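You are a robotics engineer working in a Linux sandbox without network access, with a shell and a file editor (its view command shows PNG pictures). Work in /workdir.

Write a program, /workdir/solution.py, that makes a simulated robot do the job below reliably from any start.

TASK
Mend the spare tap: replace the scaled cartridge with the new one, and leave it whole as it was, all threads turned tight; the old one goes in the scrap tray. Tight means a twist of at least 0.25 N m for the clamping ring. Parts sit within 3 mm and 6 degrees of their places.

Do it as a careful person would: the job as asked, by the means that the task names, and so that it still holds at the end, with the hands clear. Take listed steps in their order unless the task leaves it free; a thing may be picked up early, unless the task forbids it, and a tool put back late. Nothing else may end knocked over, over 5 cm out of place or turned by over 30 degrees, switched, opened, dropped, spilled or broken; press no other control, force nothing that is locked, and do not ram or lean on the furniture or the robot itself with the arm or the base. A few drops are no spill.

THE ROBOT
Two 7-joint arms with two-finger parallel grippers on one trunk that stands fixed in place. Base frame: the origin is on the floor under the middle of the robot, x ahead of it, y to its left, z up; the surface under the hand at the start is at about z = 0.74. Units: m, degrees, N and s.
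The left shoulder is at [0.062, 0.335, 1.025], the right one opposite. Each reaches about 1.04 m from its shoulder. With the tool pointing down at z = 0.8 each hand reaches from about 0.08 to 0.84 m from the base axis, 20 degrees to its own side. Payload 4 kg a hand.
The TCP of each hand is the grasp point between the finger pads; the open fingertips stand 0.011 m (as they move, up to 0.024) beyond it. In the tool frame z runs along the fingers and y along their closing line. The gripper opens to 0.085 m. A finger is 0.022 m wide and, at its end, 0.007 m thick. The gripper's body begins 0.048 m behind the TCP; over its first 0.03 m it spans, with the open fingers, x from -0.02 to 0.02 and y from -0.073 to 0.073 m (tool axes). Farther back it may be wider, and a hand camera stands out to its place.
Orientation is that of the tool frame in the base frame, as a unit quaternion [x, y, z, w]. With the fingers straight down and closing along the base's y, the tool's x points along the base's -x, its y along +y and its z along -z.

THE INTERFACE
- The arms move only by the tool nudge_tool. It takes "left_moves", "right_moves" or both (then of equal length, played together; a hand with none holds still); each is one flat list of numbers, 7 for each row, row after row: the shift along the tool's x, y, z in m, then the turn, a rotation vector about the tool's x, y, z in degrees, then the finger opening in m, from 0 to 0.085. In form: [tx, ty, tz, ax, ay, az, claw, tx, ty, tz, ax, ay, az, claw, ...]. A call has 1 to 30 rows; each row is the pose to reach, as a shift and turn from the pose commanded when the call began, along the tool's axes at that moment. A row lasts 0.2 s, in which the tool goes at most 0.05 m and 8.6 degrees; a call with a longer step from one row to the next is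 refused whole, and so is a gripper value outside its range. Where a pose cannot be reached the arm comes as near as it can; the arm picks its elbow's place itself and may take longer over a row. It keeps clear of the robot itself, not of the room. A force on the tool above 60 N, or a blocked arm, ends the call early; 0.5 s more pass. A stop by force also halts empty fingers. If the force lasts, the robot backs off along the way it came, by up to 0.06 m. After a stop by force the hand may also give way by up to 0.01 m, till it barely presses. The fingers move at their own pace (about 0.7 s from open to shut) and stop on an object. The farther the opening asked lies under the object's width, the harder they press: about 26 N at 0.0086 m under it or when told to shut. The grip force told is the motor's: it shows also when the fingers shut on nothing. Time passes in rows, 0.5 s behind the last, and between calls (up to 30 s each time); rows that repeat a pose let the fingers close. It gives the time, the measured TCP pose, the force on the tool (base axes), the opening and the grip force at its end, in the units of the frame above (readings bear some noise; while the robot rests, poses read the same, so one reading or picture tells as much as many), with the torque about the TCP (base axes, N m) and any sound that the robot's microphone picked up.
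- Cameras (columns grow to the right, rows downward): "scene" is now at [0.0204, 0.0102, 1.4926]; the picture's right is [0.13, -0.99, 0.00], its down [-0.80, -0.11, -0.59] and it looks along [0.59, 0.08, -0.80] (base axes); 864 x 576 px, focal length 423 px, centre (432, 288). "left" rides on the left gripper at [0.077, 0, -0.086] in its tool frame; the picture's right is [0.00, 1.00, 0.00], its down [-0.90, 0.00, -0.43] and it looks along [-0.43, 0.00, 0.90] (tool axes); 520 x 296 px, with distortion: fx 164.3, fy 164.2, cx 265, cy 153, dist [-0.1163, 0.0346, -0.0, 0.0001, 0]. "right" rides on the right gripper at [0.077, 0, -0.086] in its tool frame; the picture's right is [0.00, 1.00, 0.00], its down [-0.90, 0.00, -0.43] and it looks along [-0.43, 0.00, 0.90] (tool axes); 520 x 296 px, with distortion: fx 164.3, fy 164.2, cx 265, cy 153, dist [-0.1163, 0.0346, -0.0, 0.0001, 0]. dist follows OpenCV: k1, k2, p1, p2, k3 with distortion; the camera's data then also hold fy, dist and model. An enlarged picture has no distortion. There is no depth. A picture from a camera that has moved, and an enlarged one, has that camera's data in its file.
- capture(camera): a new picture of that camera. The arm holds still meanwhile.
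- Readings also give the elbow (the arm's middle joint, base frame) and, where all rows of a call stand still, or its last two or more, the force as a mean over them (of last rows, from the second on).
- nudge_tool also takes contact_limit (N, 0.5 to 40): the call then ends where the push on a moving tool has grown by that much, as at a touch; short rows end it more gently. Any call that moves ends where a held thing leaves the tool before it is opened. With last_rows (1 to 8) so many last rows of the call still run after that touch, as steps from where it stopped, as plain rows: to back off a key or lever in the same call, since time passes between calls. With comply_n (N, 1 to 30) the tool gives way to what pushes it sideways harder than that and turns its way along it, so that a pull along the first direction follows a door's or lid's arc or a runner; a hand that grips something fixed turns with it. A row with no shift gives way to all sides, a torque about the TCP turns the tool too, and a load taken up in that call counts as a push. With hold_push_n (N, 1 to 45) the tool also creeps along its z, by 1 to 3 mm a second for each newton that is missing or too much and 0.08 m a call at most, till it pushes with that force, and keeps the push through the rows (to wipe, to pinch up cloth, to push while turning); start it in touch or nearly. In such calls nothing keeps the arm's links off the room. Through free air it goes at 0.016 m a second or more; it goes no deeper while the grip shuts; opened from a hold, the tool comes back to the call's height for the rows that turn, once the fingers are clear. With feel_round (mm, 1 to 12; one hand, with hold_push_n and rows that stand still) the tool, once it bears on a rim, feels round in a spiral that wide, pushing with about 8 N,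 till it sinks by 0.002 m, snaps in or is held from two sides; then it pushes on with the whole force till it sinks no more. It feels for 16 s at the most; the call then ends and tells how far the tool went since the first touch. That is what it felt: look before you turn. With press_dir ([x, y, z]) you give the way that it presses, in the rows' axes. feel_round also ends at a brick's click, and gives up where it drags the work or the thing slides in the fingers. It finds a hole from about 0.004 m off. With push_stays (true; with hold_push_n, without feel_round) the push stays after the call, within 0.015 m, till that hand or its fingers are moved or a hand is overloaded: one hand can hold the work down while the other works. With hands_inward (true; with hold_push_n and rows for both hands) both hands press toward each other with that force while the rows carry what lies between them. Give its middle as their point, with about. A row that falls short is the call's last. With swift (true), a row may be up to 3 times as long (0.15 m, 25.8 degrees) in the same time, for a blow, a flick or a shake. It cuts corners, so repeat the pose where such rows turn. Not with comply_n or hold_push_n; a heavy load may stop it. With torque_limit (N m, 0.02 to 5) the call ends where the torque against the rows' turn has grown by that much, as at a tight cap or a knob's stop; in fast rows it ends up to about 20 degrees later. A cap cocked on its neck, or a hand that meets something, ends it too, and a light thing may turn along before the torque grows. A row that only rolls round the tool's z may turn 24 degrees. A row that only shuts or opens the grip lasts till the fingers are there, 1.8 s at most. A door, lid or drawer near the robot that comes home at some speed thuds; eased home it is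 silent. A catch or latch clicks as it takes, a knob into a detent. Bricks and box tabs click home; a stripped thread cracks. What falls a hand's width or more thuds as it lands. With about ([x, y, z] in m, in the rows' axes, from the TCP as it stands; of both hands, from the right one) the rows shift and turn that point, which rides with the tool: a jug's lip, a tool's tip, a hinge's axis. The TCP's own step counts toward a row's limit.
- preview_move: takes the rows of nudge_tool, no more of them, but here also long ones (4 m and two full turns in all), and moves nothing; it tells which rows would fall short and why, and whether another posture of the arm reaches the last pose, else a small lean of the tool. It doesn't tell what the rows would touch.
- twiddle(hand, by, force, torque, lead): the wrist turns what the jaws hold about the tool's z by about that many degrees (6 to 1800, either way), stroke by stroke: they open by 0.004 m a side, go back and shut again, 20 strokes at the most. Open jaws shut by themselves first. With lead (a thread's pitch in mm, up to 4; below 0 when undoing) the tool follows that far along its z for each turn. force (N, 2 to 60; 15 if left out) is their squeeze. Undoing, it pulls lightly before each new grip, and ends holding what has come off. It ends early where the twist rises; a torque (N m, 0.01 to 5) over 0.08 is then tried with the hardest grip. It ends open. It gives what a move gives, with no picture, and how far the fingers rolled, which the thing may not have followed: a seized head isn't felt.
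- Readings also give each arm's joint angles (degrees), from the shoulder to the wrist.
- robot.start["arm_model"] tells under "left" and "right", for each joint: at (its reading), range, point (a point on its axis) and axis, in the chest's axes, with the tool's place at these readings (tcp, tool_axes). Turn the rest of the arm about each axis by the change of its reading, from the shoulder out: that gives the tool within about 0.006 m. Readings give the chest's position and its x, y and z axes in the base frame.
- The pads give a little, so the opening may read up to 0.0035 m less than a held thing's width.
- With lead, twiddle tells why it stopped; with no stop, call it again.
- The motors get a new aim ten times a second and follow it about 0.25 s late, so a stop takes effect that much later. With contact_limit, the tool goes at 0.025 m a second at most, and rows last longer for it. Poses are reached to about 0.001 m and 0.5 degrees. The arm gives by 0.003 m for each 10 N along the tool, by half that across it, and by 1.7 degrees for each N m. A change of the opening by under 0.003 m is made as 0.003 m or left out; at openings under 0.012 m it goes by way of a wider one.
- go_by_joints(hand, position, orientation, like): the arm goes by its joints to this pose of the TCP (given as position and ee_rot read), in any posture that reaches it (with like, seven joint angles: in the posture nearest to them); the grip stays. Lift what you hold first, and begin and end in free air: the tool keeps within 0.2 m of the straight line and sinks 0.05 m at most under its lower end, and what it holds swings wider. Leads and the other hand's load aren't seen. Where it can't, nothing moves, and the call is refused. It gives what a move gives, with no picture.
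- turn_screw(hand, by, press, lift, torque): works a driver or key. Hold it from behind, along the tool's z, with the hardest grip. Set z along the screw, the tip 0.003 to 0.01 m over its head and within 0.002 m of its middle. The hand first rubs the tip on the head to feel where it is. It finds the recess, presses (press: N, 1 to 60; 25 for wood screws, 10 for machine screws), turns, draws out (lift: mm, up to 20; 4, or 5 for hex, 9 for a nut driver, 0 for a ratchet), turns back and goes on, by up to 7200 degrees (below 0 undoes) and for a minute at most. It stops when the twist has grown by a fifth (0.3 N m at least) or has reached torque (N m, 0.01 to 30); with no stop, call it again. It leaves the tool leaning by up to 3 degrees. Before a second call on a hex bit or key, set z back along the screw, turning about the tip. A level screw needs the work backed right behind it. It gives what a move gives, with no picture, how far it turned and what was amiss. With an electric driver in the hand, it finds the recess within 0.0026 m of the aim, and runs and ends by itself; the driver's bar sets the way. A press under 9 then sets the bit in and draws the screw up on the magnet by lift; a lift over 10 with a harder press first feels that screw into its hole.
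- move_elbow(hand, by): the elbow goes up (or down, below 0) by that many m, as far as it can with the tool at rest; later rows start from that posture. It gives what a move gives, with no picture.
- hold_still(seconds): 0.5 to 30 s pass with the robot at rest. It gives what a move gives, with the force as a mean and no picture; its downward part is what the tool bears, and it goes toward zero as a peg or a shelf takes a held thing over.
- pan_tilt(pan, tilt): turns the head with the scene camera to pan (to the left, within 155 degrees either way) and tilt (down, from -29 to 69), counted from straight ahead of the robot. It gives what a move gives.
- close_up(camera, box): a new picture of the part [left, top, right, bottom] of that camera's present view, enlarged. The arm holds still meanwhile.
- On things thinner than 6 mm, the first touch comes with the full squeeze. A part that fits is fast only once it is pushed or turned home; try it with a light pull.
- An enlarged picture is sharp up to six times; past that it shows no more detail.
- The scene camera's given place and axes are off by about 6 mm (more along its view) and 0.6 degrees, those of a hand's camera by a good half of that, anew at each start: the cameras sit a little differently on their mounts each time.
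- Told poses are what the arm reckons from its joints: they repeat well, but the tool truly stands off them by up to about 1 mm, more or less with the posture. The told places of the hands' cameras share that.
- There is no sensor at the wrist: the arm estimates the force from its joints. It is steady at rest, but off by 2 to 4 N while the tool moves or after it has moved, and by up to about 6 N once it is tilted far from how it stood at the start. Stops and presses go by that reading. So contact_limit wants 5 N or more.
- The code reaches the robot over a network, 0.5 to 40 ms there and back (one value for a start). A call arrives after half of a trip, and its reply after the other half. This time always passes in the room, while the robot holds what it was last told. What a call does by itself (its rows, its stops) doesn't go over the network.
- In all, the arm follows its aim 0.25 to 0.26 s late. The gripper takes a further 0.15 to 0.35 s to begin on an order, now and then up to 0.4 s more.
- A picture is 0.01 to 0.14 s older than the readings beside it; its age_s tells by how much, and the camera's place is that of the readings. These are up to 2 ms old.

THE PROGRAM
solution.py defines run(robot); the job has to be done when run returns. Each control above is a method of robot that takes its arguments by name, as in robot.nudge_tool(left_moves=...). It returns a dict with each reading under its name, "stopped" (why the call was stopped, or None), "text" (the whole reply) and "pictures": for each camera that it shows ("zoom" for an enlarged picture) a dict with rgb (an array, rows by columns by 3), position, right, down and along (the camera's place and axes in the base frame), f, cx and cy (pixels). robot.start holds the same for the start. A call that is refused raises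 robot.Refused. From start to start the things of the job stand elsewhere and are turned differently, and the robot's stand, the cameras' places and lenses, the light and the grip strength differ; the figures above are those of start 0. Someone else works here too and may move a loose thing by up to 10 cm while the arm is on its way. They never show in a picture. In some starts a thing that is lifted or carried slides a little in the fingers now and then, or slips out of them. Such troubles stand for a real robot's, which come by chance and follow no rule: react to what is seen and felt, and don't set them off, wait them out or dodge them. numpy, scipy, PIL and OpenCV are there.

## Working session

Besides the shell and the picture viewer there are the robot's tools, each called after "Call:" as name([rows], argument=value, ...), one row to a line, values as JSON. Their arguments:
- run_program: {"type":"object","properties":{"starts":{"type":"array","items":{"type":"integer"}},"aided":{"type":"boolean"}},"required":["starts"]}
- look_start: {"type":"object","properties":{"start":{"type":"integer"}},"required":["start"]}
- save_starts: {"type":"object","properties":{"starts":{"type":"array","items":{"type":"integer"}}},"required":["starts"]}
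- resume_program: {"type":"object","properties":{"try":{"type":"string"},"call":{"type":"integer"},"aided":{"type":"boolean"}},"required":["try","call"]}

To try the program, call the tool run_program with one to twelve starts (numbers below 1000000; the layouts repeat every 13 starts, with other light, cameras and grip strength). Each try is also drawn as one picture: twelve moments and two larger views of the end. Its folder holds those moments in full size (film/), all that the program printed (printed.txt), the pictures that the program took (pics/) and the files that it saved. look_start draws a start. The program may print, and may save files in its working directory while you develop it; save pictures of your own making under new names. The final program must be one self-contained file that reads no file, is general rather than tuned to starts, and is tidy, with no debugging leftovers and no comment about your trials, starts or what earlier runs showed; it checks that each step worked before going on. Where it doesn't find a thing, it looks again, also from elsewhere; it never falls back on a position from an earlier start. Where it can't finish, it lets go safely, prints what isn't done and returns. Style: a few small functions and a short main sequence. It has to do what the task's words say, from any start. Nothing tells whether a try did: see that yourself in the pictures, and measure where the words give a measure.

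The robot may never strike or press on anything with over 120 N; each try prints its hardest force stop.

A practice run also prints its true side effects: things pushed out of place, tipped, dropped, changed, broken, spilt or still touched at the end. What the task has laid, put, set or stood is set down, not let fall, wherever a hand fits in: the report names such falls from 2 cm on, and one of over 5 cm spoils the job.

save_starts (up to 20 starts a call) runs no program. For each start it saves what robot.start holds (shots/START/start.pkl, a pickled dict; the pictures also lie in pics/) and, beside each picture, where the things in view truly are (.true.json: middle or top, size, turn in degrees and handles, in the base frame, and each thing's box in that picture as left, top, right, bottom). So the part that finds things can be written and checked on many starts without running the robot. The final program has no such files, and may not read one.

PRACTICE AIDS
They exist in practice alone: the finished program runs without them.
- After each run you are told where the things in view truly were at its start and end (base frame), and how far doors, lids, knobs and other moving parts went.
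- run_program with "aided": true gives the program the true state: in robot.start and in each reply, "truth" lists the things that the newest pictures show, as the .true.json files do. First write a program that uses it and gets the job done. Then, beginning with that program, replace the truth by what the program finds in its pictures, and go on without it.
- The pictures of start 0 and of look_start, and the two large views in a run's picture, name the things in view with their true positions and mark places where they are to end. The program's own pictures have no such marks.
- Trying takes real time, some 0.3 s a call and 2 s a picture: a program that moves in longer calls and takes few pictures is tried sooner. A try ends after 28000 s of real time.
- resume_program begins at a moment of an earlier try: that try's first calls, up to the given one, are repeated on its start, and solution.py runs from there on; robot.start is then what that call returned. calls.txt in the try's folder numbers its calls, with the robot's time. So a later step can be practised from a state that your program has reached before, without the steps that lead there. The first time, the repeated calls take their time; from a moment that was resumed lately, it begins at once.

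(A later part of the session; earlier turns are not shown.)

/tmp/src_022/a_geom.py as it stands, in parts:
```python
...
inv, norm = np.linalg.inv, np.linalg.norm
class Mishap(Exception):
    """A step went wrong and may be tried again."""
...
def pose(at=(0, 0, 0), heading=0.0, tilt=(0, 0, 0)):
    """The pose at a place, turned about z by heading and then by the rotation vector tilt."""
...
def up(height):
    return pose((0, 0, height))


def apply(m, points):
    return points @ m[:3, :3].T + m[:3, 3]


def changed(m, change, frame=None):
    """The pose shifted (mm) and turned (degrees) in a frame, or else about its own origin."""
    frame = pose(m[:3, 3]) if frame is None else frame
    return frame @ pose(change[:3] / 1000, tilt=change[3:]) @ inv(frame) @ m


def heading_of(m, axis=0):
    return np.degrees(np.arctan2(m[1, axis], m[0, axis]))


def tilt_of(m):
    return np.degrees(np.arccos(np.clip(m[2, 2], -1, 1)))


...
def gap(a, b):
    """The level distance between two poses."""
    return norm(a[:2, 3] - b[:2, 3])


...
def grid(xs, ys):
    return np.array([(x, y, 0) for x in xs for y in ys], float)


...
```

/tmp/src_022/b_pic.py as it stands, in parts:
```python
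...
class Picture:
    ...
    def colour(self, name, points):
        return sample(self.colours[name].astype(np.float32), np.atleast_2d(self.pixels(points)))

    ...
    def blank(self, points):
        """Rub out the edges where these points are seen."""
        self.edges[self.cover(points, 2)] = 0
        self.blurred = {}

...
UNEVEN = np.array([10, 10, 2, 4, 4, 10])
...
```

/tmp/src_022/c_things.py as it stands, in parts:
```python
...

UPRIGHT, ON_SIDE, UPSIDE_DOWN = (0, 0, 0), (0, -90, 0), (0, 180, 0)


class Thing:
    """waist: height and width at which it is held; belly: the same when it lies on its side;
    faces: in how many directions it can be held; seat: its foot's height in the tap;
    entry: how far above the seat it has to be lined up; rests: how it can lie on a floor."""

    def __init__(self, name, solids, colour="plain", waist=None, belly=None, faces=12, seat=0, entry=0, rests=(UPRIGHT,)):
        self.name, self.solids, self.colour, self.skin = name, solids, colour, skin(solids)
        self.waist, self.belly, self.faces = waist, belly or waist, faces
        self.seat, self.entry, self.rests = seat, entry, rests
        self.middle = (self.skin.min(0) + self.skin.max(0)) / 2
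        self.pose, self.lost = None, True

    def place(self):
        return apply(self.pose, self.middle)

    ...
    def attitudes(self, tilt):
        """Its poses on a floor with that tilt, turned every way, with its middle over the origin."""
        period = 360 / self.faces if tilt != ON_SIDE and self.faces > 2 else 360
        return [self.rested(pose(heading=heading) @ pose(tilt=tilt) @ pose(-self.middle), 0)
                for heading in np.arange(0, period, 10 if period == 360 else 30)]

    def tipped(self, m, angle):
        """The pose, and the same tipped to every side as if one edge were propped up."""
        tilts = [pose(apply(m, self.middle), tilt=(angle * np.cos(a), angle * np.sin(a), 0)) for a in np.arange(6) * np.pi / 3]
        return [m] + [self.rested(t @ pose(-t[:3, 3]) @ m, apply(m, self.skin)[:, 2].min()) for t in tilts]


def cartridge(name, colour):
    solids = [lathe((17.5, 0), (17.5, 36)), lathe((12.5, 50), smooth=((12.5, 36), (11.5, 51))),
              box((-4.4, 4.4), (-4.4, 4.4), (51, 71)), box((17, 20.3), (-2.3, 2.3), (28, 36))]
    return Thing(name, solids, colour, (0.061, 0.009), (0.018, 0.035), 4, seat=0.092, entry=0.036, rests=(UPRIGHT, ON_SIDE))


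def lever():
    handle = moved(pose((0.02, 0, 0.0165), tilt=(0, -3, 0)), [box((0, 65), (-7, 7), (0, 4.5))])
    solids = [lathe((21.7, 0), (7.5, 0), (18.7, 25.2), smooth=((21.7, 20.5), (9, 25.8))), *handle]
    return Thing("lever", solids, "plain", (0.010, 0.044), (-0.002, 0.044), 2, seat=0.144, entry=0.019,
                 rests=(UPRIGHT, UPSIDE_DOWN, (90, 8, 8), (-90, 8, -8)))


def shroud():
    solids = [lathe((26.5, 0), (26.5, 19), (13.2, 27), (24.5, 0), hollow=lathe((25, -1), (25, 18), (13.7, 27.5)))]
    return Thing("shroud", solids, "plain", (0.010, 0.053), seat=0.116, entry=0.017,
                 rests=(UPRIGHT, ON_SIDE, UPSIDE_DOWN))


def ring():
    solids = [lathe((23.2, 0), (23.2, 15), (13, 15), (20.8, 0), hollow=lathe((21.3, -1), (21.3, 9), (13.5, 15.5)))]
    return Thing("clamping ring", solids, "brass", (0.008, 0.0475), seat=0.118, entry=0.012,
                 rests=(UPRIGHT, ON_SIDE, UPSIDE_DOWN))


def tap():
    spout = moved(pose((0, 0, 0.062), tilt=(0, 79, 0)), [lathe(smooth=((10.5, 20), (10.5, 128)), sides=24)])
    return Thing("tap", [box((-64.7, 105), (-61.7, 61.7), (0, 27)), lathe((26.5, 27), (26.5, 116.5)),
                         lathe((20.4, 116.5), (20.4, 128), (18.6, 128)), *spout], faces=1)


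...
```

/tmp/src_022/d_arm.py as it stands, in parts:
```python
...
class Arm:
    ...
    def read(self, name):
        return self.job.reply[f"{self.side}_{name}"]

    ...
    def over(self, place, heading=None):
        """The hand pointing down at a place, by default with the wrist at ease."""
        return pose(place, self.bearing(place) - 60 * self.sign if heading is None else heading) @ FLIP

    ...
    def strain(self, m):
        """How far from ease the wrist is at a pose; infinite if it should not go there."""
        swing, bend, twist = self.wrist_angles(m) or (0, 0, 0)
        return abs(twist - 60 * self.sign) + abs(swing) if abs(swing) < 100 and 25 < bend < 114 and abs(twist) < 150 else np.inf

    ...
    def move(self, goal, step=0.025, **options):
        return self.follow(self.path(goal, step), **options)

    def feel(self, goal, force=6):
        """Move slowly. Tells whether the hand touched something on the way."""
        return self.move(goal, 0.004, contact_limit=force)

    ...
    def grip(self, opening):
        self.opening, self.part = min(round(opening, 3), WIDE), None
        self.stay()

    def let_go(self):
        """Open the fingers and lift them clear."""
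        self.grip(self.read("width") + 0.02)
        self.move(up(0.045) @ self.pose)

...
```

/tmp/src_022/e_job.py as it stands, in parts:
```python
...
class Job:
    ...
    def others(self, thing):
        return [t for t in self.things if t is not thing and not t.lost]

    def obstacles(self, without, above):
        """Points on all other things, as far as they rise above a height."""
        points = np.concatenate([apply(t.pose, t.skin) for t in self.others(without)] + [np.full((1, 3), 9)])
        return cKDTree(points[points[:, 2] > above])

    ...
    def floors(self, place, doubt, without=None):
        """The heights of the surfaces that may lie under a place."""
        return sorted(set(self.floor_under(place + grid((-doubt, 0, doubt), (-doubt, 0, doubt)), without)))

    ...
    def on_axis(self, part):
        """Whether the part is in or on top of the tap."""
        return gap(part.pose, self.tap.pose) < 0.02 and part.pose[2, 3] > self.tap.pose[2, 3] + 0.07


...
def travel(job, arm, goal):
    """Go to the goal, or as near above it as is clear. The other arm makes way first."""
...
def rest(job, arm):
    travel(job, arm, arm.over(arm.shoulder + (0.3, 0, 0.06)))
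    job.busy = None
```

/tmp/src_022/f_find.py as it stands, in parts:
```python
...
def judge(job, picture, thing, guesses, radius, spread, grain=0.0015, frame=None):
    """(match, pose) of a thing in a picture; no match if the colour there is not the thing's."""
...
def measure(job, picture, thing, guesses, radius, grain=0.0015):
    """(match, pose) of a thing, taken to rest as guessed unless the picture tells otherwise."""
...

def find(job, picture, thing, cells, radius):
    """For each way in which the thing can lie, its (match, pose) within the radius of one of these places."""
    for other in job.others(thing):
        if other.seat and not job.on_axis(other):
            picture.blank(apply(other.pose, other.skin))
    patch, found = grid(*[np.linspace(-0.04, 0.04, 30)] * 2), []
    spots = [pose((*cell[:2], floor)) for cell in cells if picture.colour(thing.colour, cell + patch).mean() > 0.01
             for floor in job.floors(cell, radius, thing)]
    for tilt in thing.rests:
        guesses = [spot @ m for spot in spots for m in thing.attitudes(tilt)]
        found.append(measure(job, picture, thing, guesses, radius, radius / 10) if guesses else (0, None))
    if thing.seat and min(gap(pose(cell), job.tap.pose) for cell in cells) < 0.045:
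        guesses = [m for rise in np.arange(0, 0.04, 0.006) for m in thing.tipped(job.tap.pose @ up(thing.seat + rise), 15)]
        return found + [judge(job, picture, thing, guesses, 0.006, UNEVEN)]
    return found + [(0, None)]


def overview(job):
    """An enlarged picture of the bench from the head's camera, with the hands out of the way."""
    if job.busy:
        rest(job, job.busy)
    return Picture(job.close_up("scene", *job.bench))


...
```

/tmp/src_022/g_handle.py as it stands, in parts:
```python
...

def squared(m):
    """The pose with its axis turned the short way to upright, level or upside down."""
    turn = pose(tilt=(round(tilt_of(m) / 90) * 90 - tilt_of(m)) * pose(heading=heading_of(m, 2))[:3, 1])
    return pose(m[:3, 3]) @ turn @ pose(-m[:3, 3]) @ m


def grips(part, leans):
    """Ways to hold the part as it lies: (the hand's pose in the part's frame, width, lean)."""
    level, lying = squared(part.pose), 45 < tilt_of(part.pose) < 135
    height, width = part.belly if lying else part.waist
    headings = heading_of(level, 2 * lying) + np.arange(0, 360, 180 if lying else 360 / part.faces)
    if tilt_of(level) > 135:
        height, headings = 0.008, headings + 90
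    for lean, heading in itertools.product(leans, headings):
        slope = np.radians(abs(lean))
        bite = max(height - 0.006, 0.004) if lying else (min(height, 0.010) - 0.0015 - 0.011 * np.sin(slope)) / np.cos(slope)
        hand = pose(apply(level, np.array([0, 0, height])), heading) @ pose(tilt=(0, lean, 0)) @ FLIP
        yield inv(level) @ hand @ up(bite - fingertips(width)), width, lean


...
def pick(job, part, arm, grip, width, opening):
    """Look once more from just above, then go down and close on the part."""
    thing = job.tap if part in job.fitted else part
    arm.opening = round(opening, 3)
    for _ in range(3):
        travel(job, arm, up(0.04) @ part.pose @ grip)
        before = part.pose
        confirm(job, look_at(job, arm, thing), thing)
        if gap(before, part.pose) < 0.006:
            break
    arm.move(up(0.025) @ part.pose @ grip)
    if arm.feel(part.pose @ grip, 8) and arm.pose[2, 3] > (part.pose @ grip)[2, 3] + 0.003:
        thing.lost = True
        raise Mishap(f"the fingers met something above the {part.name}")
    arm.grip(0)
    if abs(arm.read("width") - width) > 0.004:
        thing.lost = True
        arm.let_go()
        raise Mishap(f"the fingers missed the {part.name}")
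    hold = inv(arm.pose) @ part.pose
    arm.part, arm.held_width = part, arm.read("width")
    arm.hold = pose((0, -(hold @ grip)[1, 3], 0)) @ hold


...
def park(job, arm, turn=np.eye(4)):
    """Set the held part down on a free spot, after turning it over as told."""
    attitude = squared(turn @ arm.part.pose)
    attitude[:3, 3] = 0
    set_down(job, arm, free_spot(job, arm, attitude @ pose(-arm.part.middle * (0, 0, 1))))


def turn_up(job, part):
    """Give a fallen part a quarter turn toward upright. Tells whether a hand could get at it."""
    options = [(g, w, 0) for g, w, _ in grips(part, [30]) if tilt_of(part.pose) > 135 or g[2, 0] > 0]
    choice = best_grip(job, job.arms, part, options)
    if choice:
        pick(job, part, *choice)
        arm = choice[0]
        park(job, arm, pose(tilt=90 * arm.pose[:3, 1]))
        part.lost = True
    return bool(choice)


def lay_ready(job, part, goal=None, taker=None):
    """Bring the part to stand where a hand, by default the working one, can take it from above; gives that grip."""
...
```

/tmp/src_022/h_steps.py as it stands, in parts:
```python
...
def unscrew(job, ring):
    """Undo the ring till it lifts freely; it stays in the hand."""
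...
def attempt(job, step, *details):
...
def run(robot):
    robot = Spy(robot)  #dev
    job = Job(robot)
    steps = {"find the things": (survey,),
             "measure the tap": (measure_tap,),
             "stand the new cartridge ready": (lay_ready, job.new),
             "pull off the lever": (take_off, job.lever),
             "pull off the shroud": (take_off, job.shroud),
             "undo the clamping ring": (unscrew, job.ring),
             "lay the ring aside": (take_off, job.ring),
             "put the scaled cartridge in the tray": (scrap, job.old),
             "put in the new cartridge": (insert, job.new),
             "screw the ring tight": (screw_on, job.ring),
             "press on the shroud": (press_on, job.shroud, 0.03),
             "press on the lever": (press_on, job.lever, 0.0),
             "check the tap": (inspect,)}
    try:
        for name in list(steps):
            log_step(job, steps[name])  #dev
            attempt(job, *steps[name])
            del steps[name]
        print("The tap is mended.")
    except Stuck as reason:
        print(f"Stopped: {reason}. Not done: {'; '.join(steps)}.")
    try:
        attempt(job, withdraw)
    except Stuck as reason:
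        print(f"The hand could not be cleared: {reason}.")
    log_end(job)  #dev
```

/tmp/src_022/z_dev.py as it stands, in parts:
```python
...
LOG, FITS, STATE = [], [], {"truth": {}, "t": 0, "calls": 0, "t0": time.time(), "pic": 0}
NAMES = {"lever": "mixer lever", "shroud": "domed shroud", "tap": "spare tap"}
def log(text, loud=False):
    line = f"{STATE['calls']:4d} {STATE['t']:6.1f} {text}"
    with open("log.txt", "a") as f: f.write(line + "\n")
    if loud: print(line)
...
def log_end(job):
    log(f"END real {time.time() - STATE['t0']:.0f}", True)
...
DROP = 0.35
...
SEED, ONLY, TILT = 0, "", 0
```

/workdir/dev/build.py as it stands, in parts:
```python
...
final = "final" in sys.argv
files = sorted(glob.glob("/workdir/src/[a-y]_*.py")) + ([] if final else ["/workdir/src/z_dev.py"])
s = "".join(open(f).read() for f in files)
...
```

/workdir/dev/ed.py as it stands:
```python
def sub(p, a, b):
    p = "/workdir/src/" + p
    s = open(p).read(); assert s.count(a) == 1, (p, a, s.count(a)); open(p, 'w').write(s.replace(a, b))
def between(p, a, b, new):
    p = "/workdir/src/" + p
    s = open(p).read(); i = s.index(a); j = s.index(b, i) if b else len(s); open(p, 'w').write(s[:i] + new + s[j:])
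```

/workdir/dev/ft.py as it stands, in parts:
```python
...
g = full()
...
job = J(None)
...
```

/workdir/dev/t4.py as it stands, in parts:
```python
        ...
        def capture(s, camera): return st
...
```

```bash
cd /workdir/dev; cat > e1.py <<'EOF'
from ed import *
sub("c_things.py", '''    entry: how far above the seat it has to be lined up; rests: how it can lie on a floor."""

    def __init__(self, name, solids, colour="plain", waist=None, belly=None, faces=12, seat=0, entry=0, rests=(UPRIGHT,)):''',
'''    entry: how far above the seat it has to be lined up; rests: how it can lie on a floor;
    leans: how it can lie propped up on something."""

    def __init__(self, name, solids, colour="plain", waist=None, belly=None, faces=12, seat=0, entry=0,
                 rests=(UPRIGHT,), leans=()):''')
sub("c_things.py", "self.seat, self.entry, self.rests = seat, entry, rests", "self.seat, self.entry, self.rests, self.leans = seat, entry, rests, leans")
sub("c_things.py", "if tilt != ON_SIDE and self.faces > 2 else 360", "if tilt in (UPRIGHT, UPSIDE_DOWN) and self.faces > 2 else 360")
sub("c_things.py", "UPRIGHT, ON_SIDE, UPSIDE_DOWN = (0, 0, 0), (0, -90, 0), (0, 180, 0)\n",
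 "UPRIGHT, ON_SIDE, UPSIDE_DOWN = (0, 0, 0), (0, -90, 0), (0, 180, 0)\nSLANTS = [(0, -angle, 0) for angle in (28, 48, 68, 112, 132, 152)]\n")
sub("c_things.py", "4, seat=0.092, entry=0.036, rests=(UPRIGHT, ON_SIDE))", "4, seat=0.092, entry=0.036,\n                 rests=(UPRIGHT, ON_SIDE), leans=SLANTS[:-1])")
sub("c_things.py", '''    return Thing("lever", solids, "plain", (0.010, 0.044), (-0.002, 0.044), 2, seat=0.144, entry=0.019,
                 rests=(UPRIGHT, UPSIDE_DOWN, (90, 8, 8), (-90, 8, -8)))''',
'''    leans = [Rotation.from_euler("xy", (roll, pitch), degrees=True).as_rotvec(degrees=True).tolist()
             for roll in range(0, 360, 45) for pitch in (-22, 0, 25) if pitch or roll % 90]
    return Thing("lever", solids, "plain", (0.010, 0.044), (-0.002, 0.044), 2, seat=0.144, entry=0.019,
                 rests=(UPRIGHT, UPSIDE_DOWN, (90, 8, 8), (-90, 8, -8)), leans=leans)''')
sub("c_things.py", '''entry=0.017,
                 rests=(UPRIGHT, ON_SIDE, UPSIDE_DOWN))''', '''entry=0.017,
                 rests=(UPRIGHT, ON_SIDE, UPSIDE_DOWN), leans=SLANTS)''')
sub("c_things.py", '''entry=0.012,
                 rests=(UPRIGHT, ON_SIDE, UPSIDE_DOWN))''', '''entry=0.012,
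                 rests=(UPRIGHT, ON_SIDE, UPSIDE_DOWN), leans=SLANTS)''')
between("f_find.py", "def find(job", "def overview", '''def find(job, picture, thing, cells, radius):
    """For each way in which the thing can lie, its (match, pose) within the radius of one of these places."""
    def best(tilts, spots):
        guesses = [pose(spot) @ m for tilt in tilts for m in thing.attitudes(tilt) for spot in spots]
        return measure(job, picture, thing, guesses, radius, radius / 10) if guesses else (0, None)

    for other in job.others(thing):
        if other.seat and not job.on_axis(other):
            picture.blank(apply(other.pose, other.skin))
    patch, props = grid(*[np.linspace(-0.04, 0.04, 30)] * 2), job.obstacles(thing, job.table + 0.02)
    cells = [cell for cell in cells if picture.colour(thing.colour, cell + patch).mean() > 0.01]
    spots = [(*cell[:2], floor) for cell in cells for floor in job.floors(cell, radius, thing)]
    found = [best([tilt], spots) for tilt in thing.rests]
    found.append(best(thing.leans, [spot for spot in spots if props.query(spot)[0] < radius + 0.025]))
    if thing.seat and any(gap(pose(cell), job.tap.pose) < 0.045 for cell in cells):
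        guesses = [m for rise in np.arange(0, 0.04, 0.006) for m in thing.tipped(job.tap.pose @ up(thing.seat + rise), 15)]
        return found + [judge(job, picture, thing, guesses, 0.006, UNEVEN)]
    return found + [(0, None)]


''')
between("g_handle.py", "def squared", "    height, width = part.belly", '''def squared(part, m):
    """The pose with its axis turned the short way to upright, level or, if the part can stand so, upside down."""
    tilt = min(round(tilt_of(m) / 90), 1 + (UPSIDE_DOWN in part.rests)) * 90
    return changed(m, np.array([0, 0, 0, *(tilt - tilt_of(m)) * pose(heading=heading_of(m, 2))[:3, 1]]))


def grips(part, leans):
    """Ways to hold the part as it lies: (the hand's pose in the part's frame, width, lean)."""
    level = squared(part, part.pose)
    lying = 45 < tilt_of(level) < 135
''')
sub("g_handle.py", "attitude = squared(turn @ arm.part.pose)", "attitude = squared(arm.part, turn @ arm.part.pose)")
sub("g_handle.py", "if tilt_of(part.pose) > 135 or g[2, 0] > 0]", "if tilt_of(squared(part, part.pose)) > 135 or g[2, 0] > 0]")
sub("g_handle.py", '''    if arm.feel(part.pose @ grip, 8) and arm.pose[2, 3] > (part.pose @ grip)[2, 3] + 0.003:
        thing.lost = True
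        raise Mishap(f"the fingers met something above the {part.name}")
''', '''    arm.feel(part.pose @ grip, 8)
    if arm.pose[2, 3] > (part.pose @ grip)[2, 3] + 0.004:
        thing.lost = True
        raise Mishap(f"the fingers did not get down to the {part.name}")
''')
sub("h_steps.py", "    steps = {", "    if TORTURE: return torture(job)  #dev\n    steps = {")
s = open("/workdir/src/z_dev.py").read()
s += '''
TORTURE = ""
def true_now(job, part):
    job.robot.capture(camera="scene"); t = STATE["truth"].get(NAMES.get(part.name, part.name), {})
    return f"{t.get('centre')} yaw {t.get('yaw')} tilt {t.get('tilt')}"
def drop(job, part, rng):
    arm = job.arm
    if part is job.ring and part in job.fitted: unscrew(job, part)
    if not arm.part: pick(job, part, *lay_ready(job, part))
    if part in job.fitted: del job.fitted[part]; arm.move(up(0.02) @ arm.pose, 0.006)
    a = rng.uniform(np.pi * 0.45, np.pi * 1.55); way = np.array([np.cos(a), np.sin(a), 0]); r = rng.uniform(0.0, 0.11)
    top = job.tap.pose[:3, 3] + (0, 0, 0.185 if part not in (job.old, job.new) else 0.145)
    start = pose(top + way * (r - 0.025), heading_of(part.pose)) @ inv(arm.hold)
    if arm.strain(start) == np.inf: start = arm.over(start[:3, 3])
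    travel(job, arm, start)
    speed = rng.uniform(0.008, 0.025); tilt = rng.normal(0, 3, 3) * (1, 1, 0) * (rng.random() < 0.6)
    rows = [inv(arm.pose) @ changed(arm.pose, np.array([*(way * speed * k * 1000), *(tilt.clip(-5, 5) * k)])) for k in range(1, 5)]
    moves = [float(v) for i, m in enumerate(rows) for v in (*m[:3, 3], *Rotation.from_matrix(m[:3, :3]).as_rotvec(degrees=True), arm.held_width + 0.012)]
    job.reply = job.robot.nudge_tool(**{f"{arm.side}_moves": moves})
    part.pose, part.lost = arm.pose @ arm.hold, True
    arm.grip(arm.held_width + 0.02)
def torture(job):
    rng = np.random.default_rng(int(job.robot.start["pictures"]["scene"]["rgb"].sum()) + SEED)
    attempt(job, survey); attempt(job, measure_tap); attempt(job, lay_ready, job.new)
    for part, count in zip(job.parts, TORTURE):
        try:
            for n in range(int(count)):
                attempt(job, drop, part, rng); rest(job, job.arm); t0 = STATE["t"]
                log(f"DROPPED {part.name} {true_now(job, part)}", True)
                attempt(job, lay_ready, part)
                log(f"READY {part.name} after {STATE['t'] - t0:.0f} s at {part.place()} tilt {tilt_of(part.pose):.0f}; true {true_now(job, part)}", True)
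            if part is job.ring: attempt(job, unscrew, part)
            if part is job.old: attempt(job, scrap, part)
            elif part is not job.new:
                if not job.arm.part and not job.on_axis(part): attempt(job, lambda job: pick(job, part, *lay_ready(job, part)))
                attempt(job, take_off, part)
        except Stuck as reason:
            log(f"FAILED {part.name}: {reason}; true {true_now(job, part)}", True)
            if job.busy: job.busy.let_go()
            part.lost = True
    log_end(job)
'''
open("/workdir/src/z_dev.py", "w").write(s)
EOF
python3 e1.py; cat > cfg.sh <<'EOF'
#!/bin/bash
# cfg.sh DROP TILT SEED ONLY TORTURE
sed -i "s/^DROP = .*/DROP = $1/; s/^SEED, ONLY, TILT = .*/SEED, ONLY, TILT = ${3:-0}, \"$4\", ${2:-0}/; s/^TORTURE = .*/TORTURE = \"$5\"/" /workdir/src/z_dev.py; python3 /workdir/dev/build.py
EOF
./cfg.sh 0 0 0 "" 22221; export OMP_NUM_THREADS=1; python3 ft.py 022:14:37 022:14:53 022:14:57 022:17:54 022:20:50
```

```text
1485 lines
022:14:37 scaled c far true tilt 133 | 0.23 t  0 e34.2 | 0.14 t 90 e20.6 | 0.47 t132 e 1.4 3.7s
022:14:53 scaled c far true tilt 133 | 0.22 t  0 e34.6 | 0.00 t 90 e41.5 | 0.55 t132 e 1.4 3.5s
022:14:57 scaled c near true tilt 133 | 0.14 t  0 e26.9 | 0.21 t 90 e13.8 | 0.45 t132 e 1.3 2.1s
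022:17:54 scaled c far true tilt 61 | 0.20 t  0 e20.2 | 0.43 t 90 e13.0 | 0.50 t 60 e 1.9 3.7sTraceback (most recent call last):
  File "/workdir/dev/ft.py", line 33, in <module>
    sheet([test(a) for a in sys.argv[1:]], 3)
           ~~~~^^^
  File "/workdir/dev/ft.py", line 25, in test
    radius = 0.03 if f["camera"][2, 3] - f["truth"]["centre"][2] > 0.22 else 0.015
                                         ~~~~~~~~~~^^^^^^^^^^
TypeError: 'NoneType' object is not subscriptable
```

View /tmp/m.png

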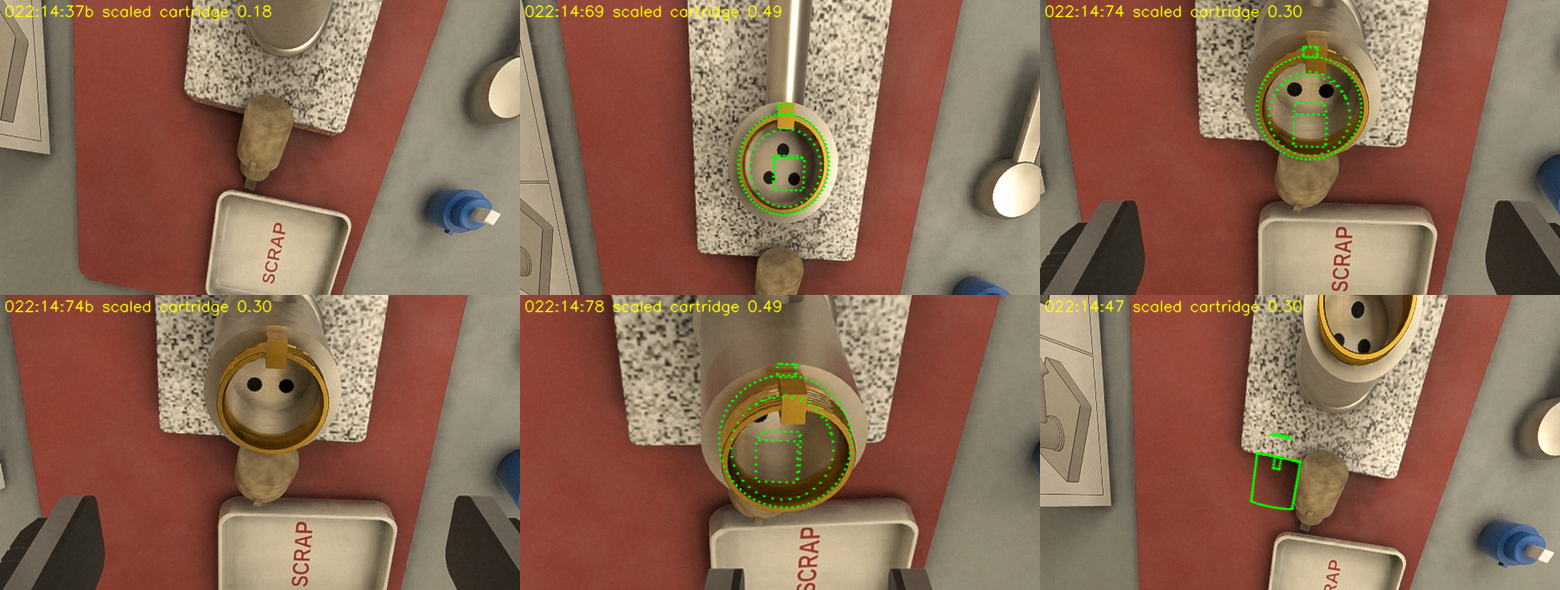

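Call:
run_program(starts=[40,42,43,45,46,47], aided=true)

```text
start 40: the program ran to its end; ended at 1075 s after 574 calls; force stops 0; side effects: tap ring on the floor; tap old was dropped, not set down; tap handle was dropped, not set down; tap ring was dropped, not set down; picture: runs/023_start40/film.png
truly, at the start (base frame, m): new cartridge middle [0.416, 0.019, 0.756], turned -92.0 degrees; domed shroud middle [0.593, 0.06, 0.878], turned 0.0 degrees; mixer lever middle [0.593, 0.027, 0.905], turned 0.0 degrees; tap scrap top [0.558, 0.23, 0.752], turned -90.0 degrees; scrap tray middle [0.558, 0.23, 0.76], turned -90.0 degrees; spare tap middle [0.593, 0.027, 0.812], turned 0.0 degrees; red work board middle [0.613, 0.035, 0.744], turned -90.0 degrees
truly, at the end (base frame, m): new cartridge middle [0.554, -0.084, 0.766], turned 144.0 degrees; domed shroud middle [0.75, -0.151, 0.761], turned -64.0 degrees; mixer lever middle [0.419, 0.01, 0.753], turned 176.0 degrees; scaled cartridge middle [0.447, 0.062, 0.758], turned 25.0 degrees; tap scrap top [0.558, 0.23, 0.752], turned -90.0 degrees; spare tap middle [0.593, 0.026, 0.812], turned 0.0 degrees; red work board middle [0.613, 0.035, 0.744], turned -90.0 degrees; spare tap leaflet middle [0.868, -0.019, 0.873], turned -90.0 degrees; scrap tray middle [0.558, 0.23, 0.76], turned -90.0 degrees
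 did not get there
Trying again: the arm did not get there.
 135  266.2 MISHAP the arm did not get there
Trying again: the arm did not get there.
 143  284.2 MISHAP the arm did not get there
Trying again: the arm did not get there.
 151  303.4 MISHAP the arm did not get there
Trying again: the arm did not get there.
 159  321.7 MISHAP the arm did not get there
 160  321.7 FAILED shroud: it went wrong too often; true [0.75, -0.15, 0.762] yaw -64.0 tilt 161
 214  419.1 DROPPED clamping ring [0.589, 0.06, 0.886] yaw 119.0 tilt 25
 238  446.6 READY clamping ring after 28 s at [0.5899 0.0624 0.8851] tilt 17; true [0.589, 0.06, 0.886] yaw 119.0 tilt 25
 250  474.2 DROPPED clamping ring [0.008, -0.332, 0.007] yaw -104.0 tilt 180
 273  500.4 READY clamping ring after 26 s at [0.5955 0.0642 0.8722] tilt 4; true None yaw None tilt None
Trying again: the clamping ring is not where it was.
 280  516.8 MISHAP the clamping ring is not where it was
Trying again: the clamping ring is not where it was.
 310  562.9 MISHAP the clamping ring is not where it was
Trying again: the clamping ring is not where it was.
 337  605.8 MISHAP the clamping ring is not where it was
Trying again: the fingers missed the clamping ring.
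 372  659.7 MISHAP the fingers missed the clamping ring
Trying again: the clamping ring is not where it was.
 399  703.4 MISHAP the clamping ring is not where it was
Trying again: the clamping ring is not where it was.
 423  744.5 MISHAP the clamping ring is not where it was
 424  744.5 FAILED clamping ring: it went wrong too often; true None yaw None tilt None
 438  764.4 DROPPED scaled cartridge [0.447, 0.062, 0.758] yaw 25.0 tilt 90
Trying again: the arm did not get there.
 462  818.4 MISHAP the arm did not get there
Trying again: the arm did not get there.
 480  862.5 MISHAP the arm did not get there
Trying again: the arm did not get there.
 498  905.6 MISHAP the arm did not get there
Trying again: the arm did not get there.
 515  945.3 MISHAP the arm did not get there
Trying again: the arm did not get there.
 530  984.1 MISHAP the arm did not get there
Trying again: the arm did not get there.
 544 1019.1 MISHAP the arm did not get there
 545 1019.1 FAILED scaled cartridge: it went wrong too often; true [0.447, 0.062, 0.758] yaw 25.0 tilt 90
 559 1047.2 DROPPED new cartridge [0.554, -0.084, 0.766] yaw 144.0 tilt 90
 572 1071.9 FAILED new cartridge: no hand can get at the new cartridge; true [0.554, -0.084, 0.766] yaw 144.0 tilt 90
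 574 1074.5 END real 935

start 42: the program ran to its end; ended at 542 s after 294 calls; force stops 0; side effects: tap stock was pushed out of place; tap ring was dropped, not set down; tap new was dropped, not set down; tap handle was dropped, not set down; picture: runs/023_start42/film.png
truly, at the start (base frame, m): new cartridge middle [0.542, -0.283, 0.783], turned 144.0 degrees; domed shroud middle [0.643, -0.04, 0.878], turned 0.0 degrees; mixer lever middle [0.643, -0.073, 0.905], turned 0.0 degrees; tap scrap top [0.608, 0.13, 0.752], turned -90.0 degrees; scrap tray middle [0.608, 0.13, 0.76], turned -90.0 degrees; spare tap middle [0.643, -0.073, 0.812], turned 0.0 degrees
truly, at the end (base frame, m): new cartridge middle [0.362, -0.419, 0.775], turned -5.0 degrees; clamping ring middle [0.472, -0.212, 0.775], turned 43.0 degrees; domed shroud middle [0.318, -0.323, 0.753], turned -99.0 degrees; mixer lever middle [0.451, 0.061, 0.753], turned -164.0 degrees; scaled cartridge middle [0.424, -0.254, 0.887], turned 158.0 degrees; tap scrap top [0.607, 0.129, 0.752], turned -90.0 degrees; spare tap middle [0.438, -0.243, 0.804], turned 154.0 degrees
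  36   63.5 DROPPED lever [0.451, -0.102, 0.753] yaw -20.0 tilt 0
  44   74.0 READY lever after 10 s at [ 0.4515 -0.1013  0.7532] tilt 0; true [0.451, -0.102, 0.753] yaw -20.0 tilt 0
  55   93.8 DROPPED lever [0.359, 0.12, 0.753] yaw -103.0 tilt 0
  63  105.5 READY lever after 12 s at [0.3599 0.1198 0.7515] tilt 4; true [0.359, 0.12, 0.753] yaw -103.0 tilt 0
  86  145.7 DROPPED shroud [0.643, -0.039, 0.879] yaw 13.0 tilt 0
  94  156.6 READY shroud after 11 s at [ 0.6434 -0.0387  0.8797] tilt 1; true [0.643, -0.039, 0.879] yaw 13.0 tilt 0
 105  177.1 DROPPED shroud [0.553, 0.028, 0.761] yaw 61.0 tilt 0
 113  190.9 READY shroud after 14 s at [0.553  0.028  0.7618] tilt 0; true [0.553, 0.028, 0.761] yaw 61.0 tilt 0
 170  298.5 DROPPED clamping ring [0.66, -0.116, 0.783] yaw -89.0 tilt 180
Trying again: the arm did not get there.
 185  336.0 MISHAP the arm did not get there
Trying again: the clamping ring did not get down to its place.
 190  341.2 MISHAP the clamping ring did not get down to its place
Trying again: the clamping ring did not get down to its place.
 195  346.5 MISHAP the clamping ring did not get down to its place
Trying again: the clamping ring did not get down to its place.
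 200  351.8 MISHAP the clamping ring did not get down to its place
Trying again: the clamping ring did not get down to its place.
 204  356.3 MISHAP the clamping ring did not get down to its place
Trying again: the clamping ring did not get down to its place.
 209  361.6 MISHAP the clamping ring did not get down to its place
 210  361.6 FAILED clamping ring: it went wrong too often; true [0.47, -0.213, 0.776] yaw 45.0 tilt 179
Trying again: the tap is not where it was.
 215  368.9 MISHAP the tap is not where it was
 247  460.6 DROPPED scaled cartridge [0.424, -0.254, 0.887] yaw 158.0 tilt 58
 270  505.8 FAILED scaled cartridge: no hand can get at the scaled cartridge; true [0.424, -0.254, 0.887] yaw 158.0 tilt 58
 283  527.0 DROPPED new cartridge [0.362, -0.419, 0.775] yaw -5.0 tilt 0
 294  540.6 READY new cartridge after 14 s at [ 0.3614 -0.4196  0.7758] tilt 0; true [0.362, -0.419, 0.775] yaw -5.0 tilt 0
 294  540.6 END real 562

start 43: the program ran to its end; ended at 505 s after 252 calls; force stops 0; side effects: none; picture: runs/023_start43/film.png
truly, at the start (base frame, m): new cartridge middle [0.402, -0.011, 0.759], turned 101.0 degrees; domed shroud middle [0.593, 0.06, 0.878], turned 0.0 degrees; mixer lever middle [0.593, 0.027, 0.905], turned 0.0 degrees; tap scrap top [0.558, 0.23, 0.752], turned -90.0 degrees; scrap tray middle [0.558, 0.23, 0.76], turned -90.0 degrees
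truly, at the end (base frame, m): new cartridge middle [0.408, 0.0, 0.775], turned 6.0 degrees; clamping ring middle [0.593, 0.06, 0.874], turned 0.0 degrees; domed shroud middle [0.408, -0.087, 0.767], turned -29.0 degrees; mixer lever middle [0.537, 0.167, 0.774], turned 72.0 degrees; scaled cartridge middle [0.593, 0.059, 0.875], turned 0.0 degrees; tap scrap top [0.557, 0.233, 0.752], turned -91.0 degrees; spare tap middle [0.593, 0.026, 0.812], turned 0.0 degrees; red work board middle [0.613, 0.035, 0.744], turned -90.0 degrees; scrap tray middle [0.557, 0.233, 0.76], turned -91.0 degrees
 tilt 180
Trying again: the arm did not get there.
 193  454.6 MISHAP the arm did not get there
Trying again: the arm did not get there.
 195  456.1 MISHAP the arm did not get there
Trying again: the arm did not get there.
 197  457.6 MISHAP the arm did not get there
Trying again: the arm did not get there.
 199  459.1 MISHAP the arm did not get there
Trying again: the arm did not get there.
 201  460.6 MISHAP the arm did not get there
Trying again: the arm did not get there.
 203  462.1 MISHAP the arm did not get there
 204  462.1 FAILED shroud: it went wrong too often; true [0.408, -0.087, 0.767] yaw -29.0 tilt 90
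Trying again: the arm did not get there.
 209  467.7 MISHAP the arm did not get there
Trying again: the arm did not get there.
 211  469.6 MISHAP the arm did not get there
Trying again: the arm did not get there.
 213  471.5 MISHAP the arm did not get there
Trying again: the arm did not get there.
 215  473.4 MISHAP the arm did not get there
Trying again: the arm did not get there.
 217  475.3 MISHAP the arm did not get there
Trying again: the arm did not get there.
 219  477.2 MISHAP the arm did not get there
 220  477.2 FAILED clamping ring: it went wrong too often; true [0.593, 0.06, 0.874] yaw 0.0 tilt 0
Trying again: the arm did not get there.
 224  481.4 MISHAP the arm did not get there
Trying again: the arm did not get there.
 226  483.1 MISHAP the arm did not get there
Trying again: the arm did not get there.
 228  484.7 MISHAP the arm did not get there
Trying again: the arm did not get there.
 230  486.3 MISHAP the arm did not get there
Trying again: the arm did not get there.
 232  488.0 MISHAP the arm did not get there
Trying again: the arm did not get there.
 234  489.6 MISHAP the arm did not get there
 235  489.6 FAILED scaled cartridge: it went wrong too often; true [0.593, 0.059, 0.875] yaw 0.0 tilt 0
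Trying again: the arm did not get there.
 239  493.8 MISHAP the arm did not get there
Trying again: the arm did not get there.
 241  495.8 MISHAP the arm did not get there
Trying again: the arm did not get there.
 243  497.7 MISHAP the arm did not get there
Trying again: the arm did not get there.
 245  499.6 MISHAP the arm did not get there
Trying again: the arm did not get there.
 247  501.5 MISHAP the arm did not get there
Trying again: the arm did not get there.
 249  503.4 MISHAP the arm did not get there
 250  503.4 FAILED new cartridge: it went wrong too often; true [0.408, 0.0, 0.775] yaw 6.0 tilt 0
 252  505.3 END real 548

start 45: the program ran to its end; ended at 1050 s after 592 calls; force stops 0; side effects: tap old was dropped, not set down; tap handle was dropped, not set down; tap new was dropped, not set down; tap ring was dropped, not set down; picture: runs/023_start45/film.png
truly, at the start (base frame, m): new cartridge middle [0.503, -0.302, 0.783], turned -9.0 degrees; domed shroud middle [0.593, -0.09, 0.878], turned 0.0 degrees; mixer lever middle [0.593, -0.123, 0.905], turned 0.0 degrees; tap scrap top [0.558, 0.08, 0.752], turned -90.0 degrees; scrap tray middle [0.558, 0.08, 0.76], turned -90.0 degrees; spare tap middle [0.593, -0.123, 0.812], turned 0.0 degrees; red work board middle [0.613, -0.115, 0.744], turned -90.0 degrees
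truly, at the end (base frame, m): new cartridge middle [0.388, 0.029, 0.775], turned 72.0 degrees; clamping ring middle [0.416, -0.178, 0.764], turned 155.0 degrees; domed shroud middle [0.497, -0.055, 0.761], turned -28.0 degrees; mixer lever middle [0.489, 0.018, 0.761], turned 47.0 degrees; scaled cartridge middle [0.47, -0.136, 0.763], turned 177.0 degrees; tap scrap top [0.558, 0.087, 0.752], turned -93.0 degrees; spare tap middle [0.593, -0.124, 0.812], turned 0.0 degrees; scrap tray middle [0.558, 0.087, 0.76], turned -93.0 degrees; red work board middle [0.613, -0.115, 0.744], turned -90.0 degrees
761] yaw -28.0 tilt 0
 259  492.6 DROPPED clamping ring [0.534, -0.138, 0.783] yaw -104.0 tilt 0
 280  532.3 READY clamping ring after 40 s at [ 0.412  -0.0863  0.7488] tilt 0; true [0.411, -0.085, 0.747] yaw -164.0 tilt 0
 291  549.5 DROPPED clamping ring [0.468, -0.192, 0.753] yaw 11.0 tilt 166
Trying again: the fingers did not get down to the clamping ring.
 309  574.4 MISHAP the fingers did not get down to the clamping ring
 318  588.2 READY clamping ring after 39 s at [ 0.471  -0.1866  0.7568] tilt 0; true [0.468, -0.192, 0.753] yaw 11.0 tilt 166
Trying again: the clamping ring is not where it was.
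 321  592.5 MISHAP the clamping ring is not where it was
Trying again: the clamping ring is not where it was.
 332  610.7 MISHAP the clamping ring is not where it was
Trying again: the fingers missed the clamping ring.
 386  703.4 MISHAP the fingers missed the clamping ring
Trying again: the fingers missed the clamping ring.
 420  753.4 MISHAP the fingers missed the clamping ring
Trying again: the arm did not get there.
 441  791.9 MISHAP the arm did not get there
Trying again: the arm did not get there.
 444  794.6 MISHAP the arm did not get there
 445  794.6 FAILED clamping ring: it went wrong too often; true [0.416, -0.178, 0.764] yaw 155.0 tilt 90
 462  822.4 DROPPED scaled cartridge [0.47, -0.136, 0.763] yaw 177.0 tilt 125
 473  839.7 READY scaled cartridge after 17 s at [ 0.4988 -0.053   0.7895] tilt 28; true [0.47, -0.136, 0.763] yaw 177.0 tilt 125
Trying again: the scaled cartridge is not where it was.
 476  845.6 MISHAP the scaled cartridge is not where it was
Trying again: the scaled cartridge is not where it was.
 502  894.4 MISHAP the scaled cartridge is not where it was
Trying again: the scaled cartridge is not where it was.
 513  916.0 MISHAP the scaled cartridge is not where it was
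Trying again: the scaled cartridge is not where it was.
 527  940.5 MISHAP the scaled cartridge is not where it was
Trying again: the scaled cartridge is not where it was.
 538  962.7 MISHAP the scaled cartridge is not where it was
Trying again: the scaled cartridge is not where it was.
 564 1010.9 MISHAP the scaled cartridge is not where it was
 565 1010.9 FAILED scaled cartridge: it went wrong too often; true [0.47, -0.136, 0.763] yaw 177.0 tilt 125
 578 1032.5 DROPPED new cartridge [0.388, 0.029, 0.775] yaw 72.0 tilt 0
 592 1049.4 READY new cartridge after 17 s at [0.3889 0.0287 0.7768] tilt 0; true [0.388, 0.029, 0.775] yaw 72.0 tilt 0
 592 1049.4 END real 978

start 46: the program ran to its end; ended at 1014 s after 533 calls; force stops 0; side effects: tap old was dropped, not set down; tap handle was dropped, not set down; picture: runs/023_start46/film.png
truly, at the start (base frame, m): new cartridge middle [0.543, -0.159, 0.783], turned 144.0 degrees; domed shroud middle [0.643, 0.01, 0.878], turned 0.0 degrees; mixer lever middle [0.643, -0.023, 0.905], turned 0.0 degrees; tap scrap top [0.608, 0.18, 0.752], turned -90.0 degrees
truly, at the end (base frame, m): new cartridge middle [0.644, 0.01, 0.882], turned 145.0 degrees; clamping ring middle [0.676, 0.127, 0.773], turned 5.0 degrees; domed shroud middle [0.46, -0.014, 0.753], turned 57.0 degrees; mixer lever middle [0.589, 0.115, 0.761], turned 83.0 degrees; scaled cartridge middle [0.493, -0.043, 0.758], turned -23.0 degrees; tap scrap top [0.606, 0.189, 0.752], turned -89.0 degrees; spare tap middle [0.643, -0.024, 0.812], turned 0.0 degrees; scrap tray middle [0.606, 0.189, 0.76], turned -89.0 degrees; red work board middle [0.663, -0.015, 0.744], turned -90.0 degrees; spare tap leaflet middle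 [0.927, -0.063, 0.873], turned -91.0 degrees
  35   62.3 DROPPED lever [0.417, 0.037, 0.753] yaw 70.0 tilt 180
  83  148.5 READY lever after 86 s at [ 0.3733 -0.038   0.7532] tilt 0; true [0.373, -0.037, 0.753] yaw -99.0 tilt 0
  94  170.9 DROPPED lever [0.622, 0.133, 0.791] yaw 19.0 tilt 137
Trying again: the fingers did not get down to the lever.
 119  241.3 MISHAP the fingers did not get down to the lever
 135  294.9 FAILED lever: no hand can get at the lever; true [0.622, 0.133, 0.791] yaw 19.0 tilt 137
 149  329.1 DROPPED shroud [0.643, 0.011, 0.879] yaw -1.0 tilt 0
 172  376.4 READY shroud after 47 s at [0.6428 0.0093 0.8792] tilt 1; true [0.643, 0.011, 0.879] yaw -1.0 tilt 0
 183  396.2 DROPPED shroud [0.478, -0.018, 0.753] yaw -4.0 tilt 0
 191  406.7 READY shroud after 10 s at [ 0.4774 -0.0195  0.7538] tilt 0; true [0.478, -0.018, 0.753] yaw -4.0 tilt 0
 254  525.9 DROPPED clamping ring [0.677, 0.127, 0.773] yaw 5.0 tilt 106
 280  569.3 READY clamping ring after 43 s at [0.6439 0.0025 0.8782] tilt 17; true [0.677, 0.127, 0.773] yaw 5.0 tilt 106
Trying again: the fingers missed the clamping ring.
 288  581.7 MISHAP the fingers missed the clamping ring
Trying again: the clamping ring is not where it was.
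 317  635.8 MISHAP the clamping ring is not where it was
Trying again: the clamping ring is not where it was.
 346  690.1 MISHAP the clamping ring is not where it was
Trying again: the clamping ring is not where it was.
 376  747.5 MISHAP the clamping ring is not where it was
Trying again: the clamping ring is not where it was.
 405  801.0 MISHAP the clamping ring is not where it was
Trying again: the fingers missed the clamping ring.
 439  859.2 MISHAP the fingers missed the clamping ring
 440  859.2 FAILED clamping ring: it went wrong too often; true [0.677, 0.127, 0.773] yaw 5.0 tilt 106
 454  879.3 DROPPED scaled cartridge [0.491, -0.063, 0.758] yaw -26.0 tilt 90
Trying again: the scaled cartridge slipped out of the hand.
 475  921.1 MISHAP the scaled cartridge slipped out of the hand
 493  955.7 FAILED scaled cartridge: no hand can get at the scaled cartridge; true [0.493, -0.043, 0.758] yaw -23.0 tilt 90
 506  980.4 DROPPED new cartridge [0.644, 0.01, 0.882] yaw 145.0 tilt 4
 533 1012.0 READY new cartridge after 32 s at [0.6432 0.0079 0.896 ] tilt 1; true [0.644, 0.01, 0.882] yaw 145.0 tilt 4
 533 1012.0 END real 991

start 47: the program ran to its end; ended at 1114 s after 543 calls; force stops 0; side effects: tap old was dropped, not set down; tap new was dropped, not set down; tap handle was dropped, not set down; tap ring was dropped, not set down; picture: runs/023_start47/film.png
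truly, at the start (base frame, m): new cartridge middle [0.611, -0.227, 0.783], turned -87.0 degrees; domed shroud middle [0.643, 0.01, 0.878], turned 0.0 degrees; mixer lever middle [0.643, -0.023, 0.905], turned 0.0 degrees; tap scrap top [0.608, 0.18, 0.752], turned -90.0 degrees; scrap tray middle [0.608, 0.18, 0.76], turned -90.0 degrees
truly, at the end (base frame, m): new cartridge middle [0.594, -0.064, 0.794], turned 125.0 degrees; clamping ring middle [0.462, 0.137, 0.747], turned -48.0 degrees; domed shroud middle [0.453, 0.019, 0.753], turned 104.0 degrees; mixer lever middle [0.588, -0.13, 0.771], turned -19.0 degrees; scaled cartridge middle [0.497, 0.005, 0.756], turned -7.0 degrees; tap scrap top [0.608, 0.18, 0.752], turned -90.0 degrees; spare tap middle [0.643, -0.024, 0.812], turned 0.0 degrees; red work board middle [0.663, -0.015, 0.744], turned -90.0 degrees; scrap tray middle [0.608, 0.18, 0.76], turned -90.0 degrees; spare tap leaflet middle [0.933, -0.077, 0.873], turned -88.0 degrees
  47   87.1 DROPPED lever [0.588, -0.13, 0.771] yaw -18.0 tilt 29
  55  107.3 FAILED lever: no hand can get at the lever; true [0.588, -0.13, 0.771] yaw -18.0 tilt 29
  69  135.9 DROPPED shroud [0.643, 0.01, 0.879] yaw -8.0 tilt 0
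  96  189.7 READY shroud after 54 s at [0.642  0.0106 0.879 ] tilt 1; true [0.643, 0.01, 0.879] yaw -8.0 tilt 0
 108  217.4 DROPPED shroud [0.505, -0.022, 0.756] yaw -173.0 tilt 172
 155  313.9 READY shroud after 96 s at [ 0.4619 -0.1643  0.7536] tilt 0; true [0.462, -0.164, 0.753] yaw 72.0 tilt 0
 216  429.6 DROPPED clamping ring [0.359, 0.047, 0.747] yaw 153.0 tilt 180
 264  521.4 READY clamping ring after 92 s at [ 0.4594 -0.1637  0.7476] tilt 0; true [0.459, -0.164, 0.747] yaw -32.0 tilt 0
 275  542.0 DROPPED clamping ring [0.64, 0.008, 0.886] yaw -51.0 tilt 22
 299  575.9 READY clamping ring after 34 s at [0.6392 0.0069 0.883 ] tilt 20; true [0.64, 0.008, 0.886] yaw -51.0 tilt 22
 322  622.8 DROPPED scaled cartridge [0.497, 0.005, 0.756] yaw -7.0 tilt 90
Trying again: the fingers missed the scaled cartridge.
 358  689.8 MISHAP the fingers missed the scaled cartridge
Trying again: the fingers missed the scaled cartridge.
 394  761.0 MISHAP the fingers missed the scaled cartridge
Trying again: the fingers missed the scaled cartridge.
 433  831.0 MISHAP the fingers missed the scaled cartridge
Trying again: the fingers missed the scaled cartridge.
 470  897.5 MISHAP the fingers missed the scaled cartridge
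 520 1071.7 FAILED scaled cartridge: no hand can get at the scaled cartridge; true [0.497, 0.005, 0.756] yaw -7.0 tilt 90
 533 1096.2 DROPPED new cartridge [0.594, -0.064, 0.794] yaw 125.0 tilt 90
 541 1109.2 FAILED new cartridge: no hand can get at the new cartridge; true [0.594, -0.064, 0.794] yaw 125.0 tilt 90
 543 1114.0 END real 1046
```

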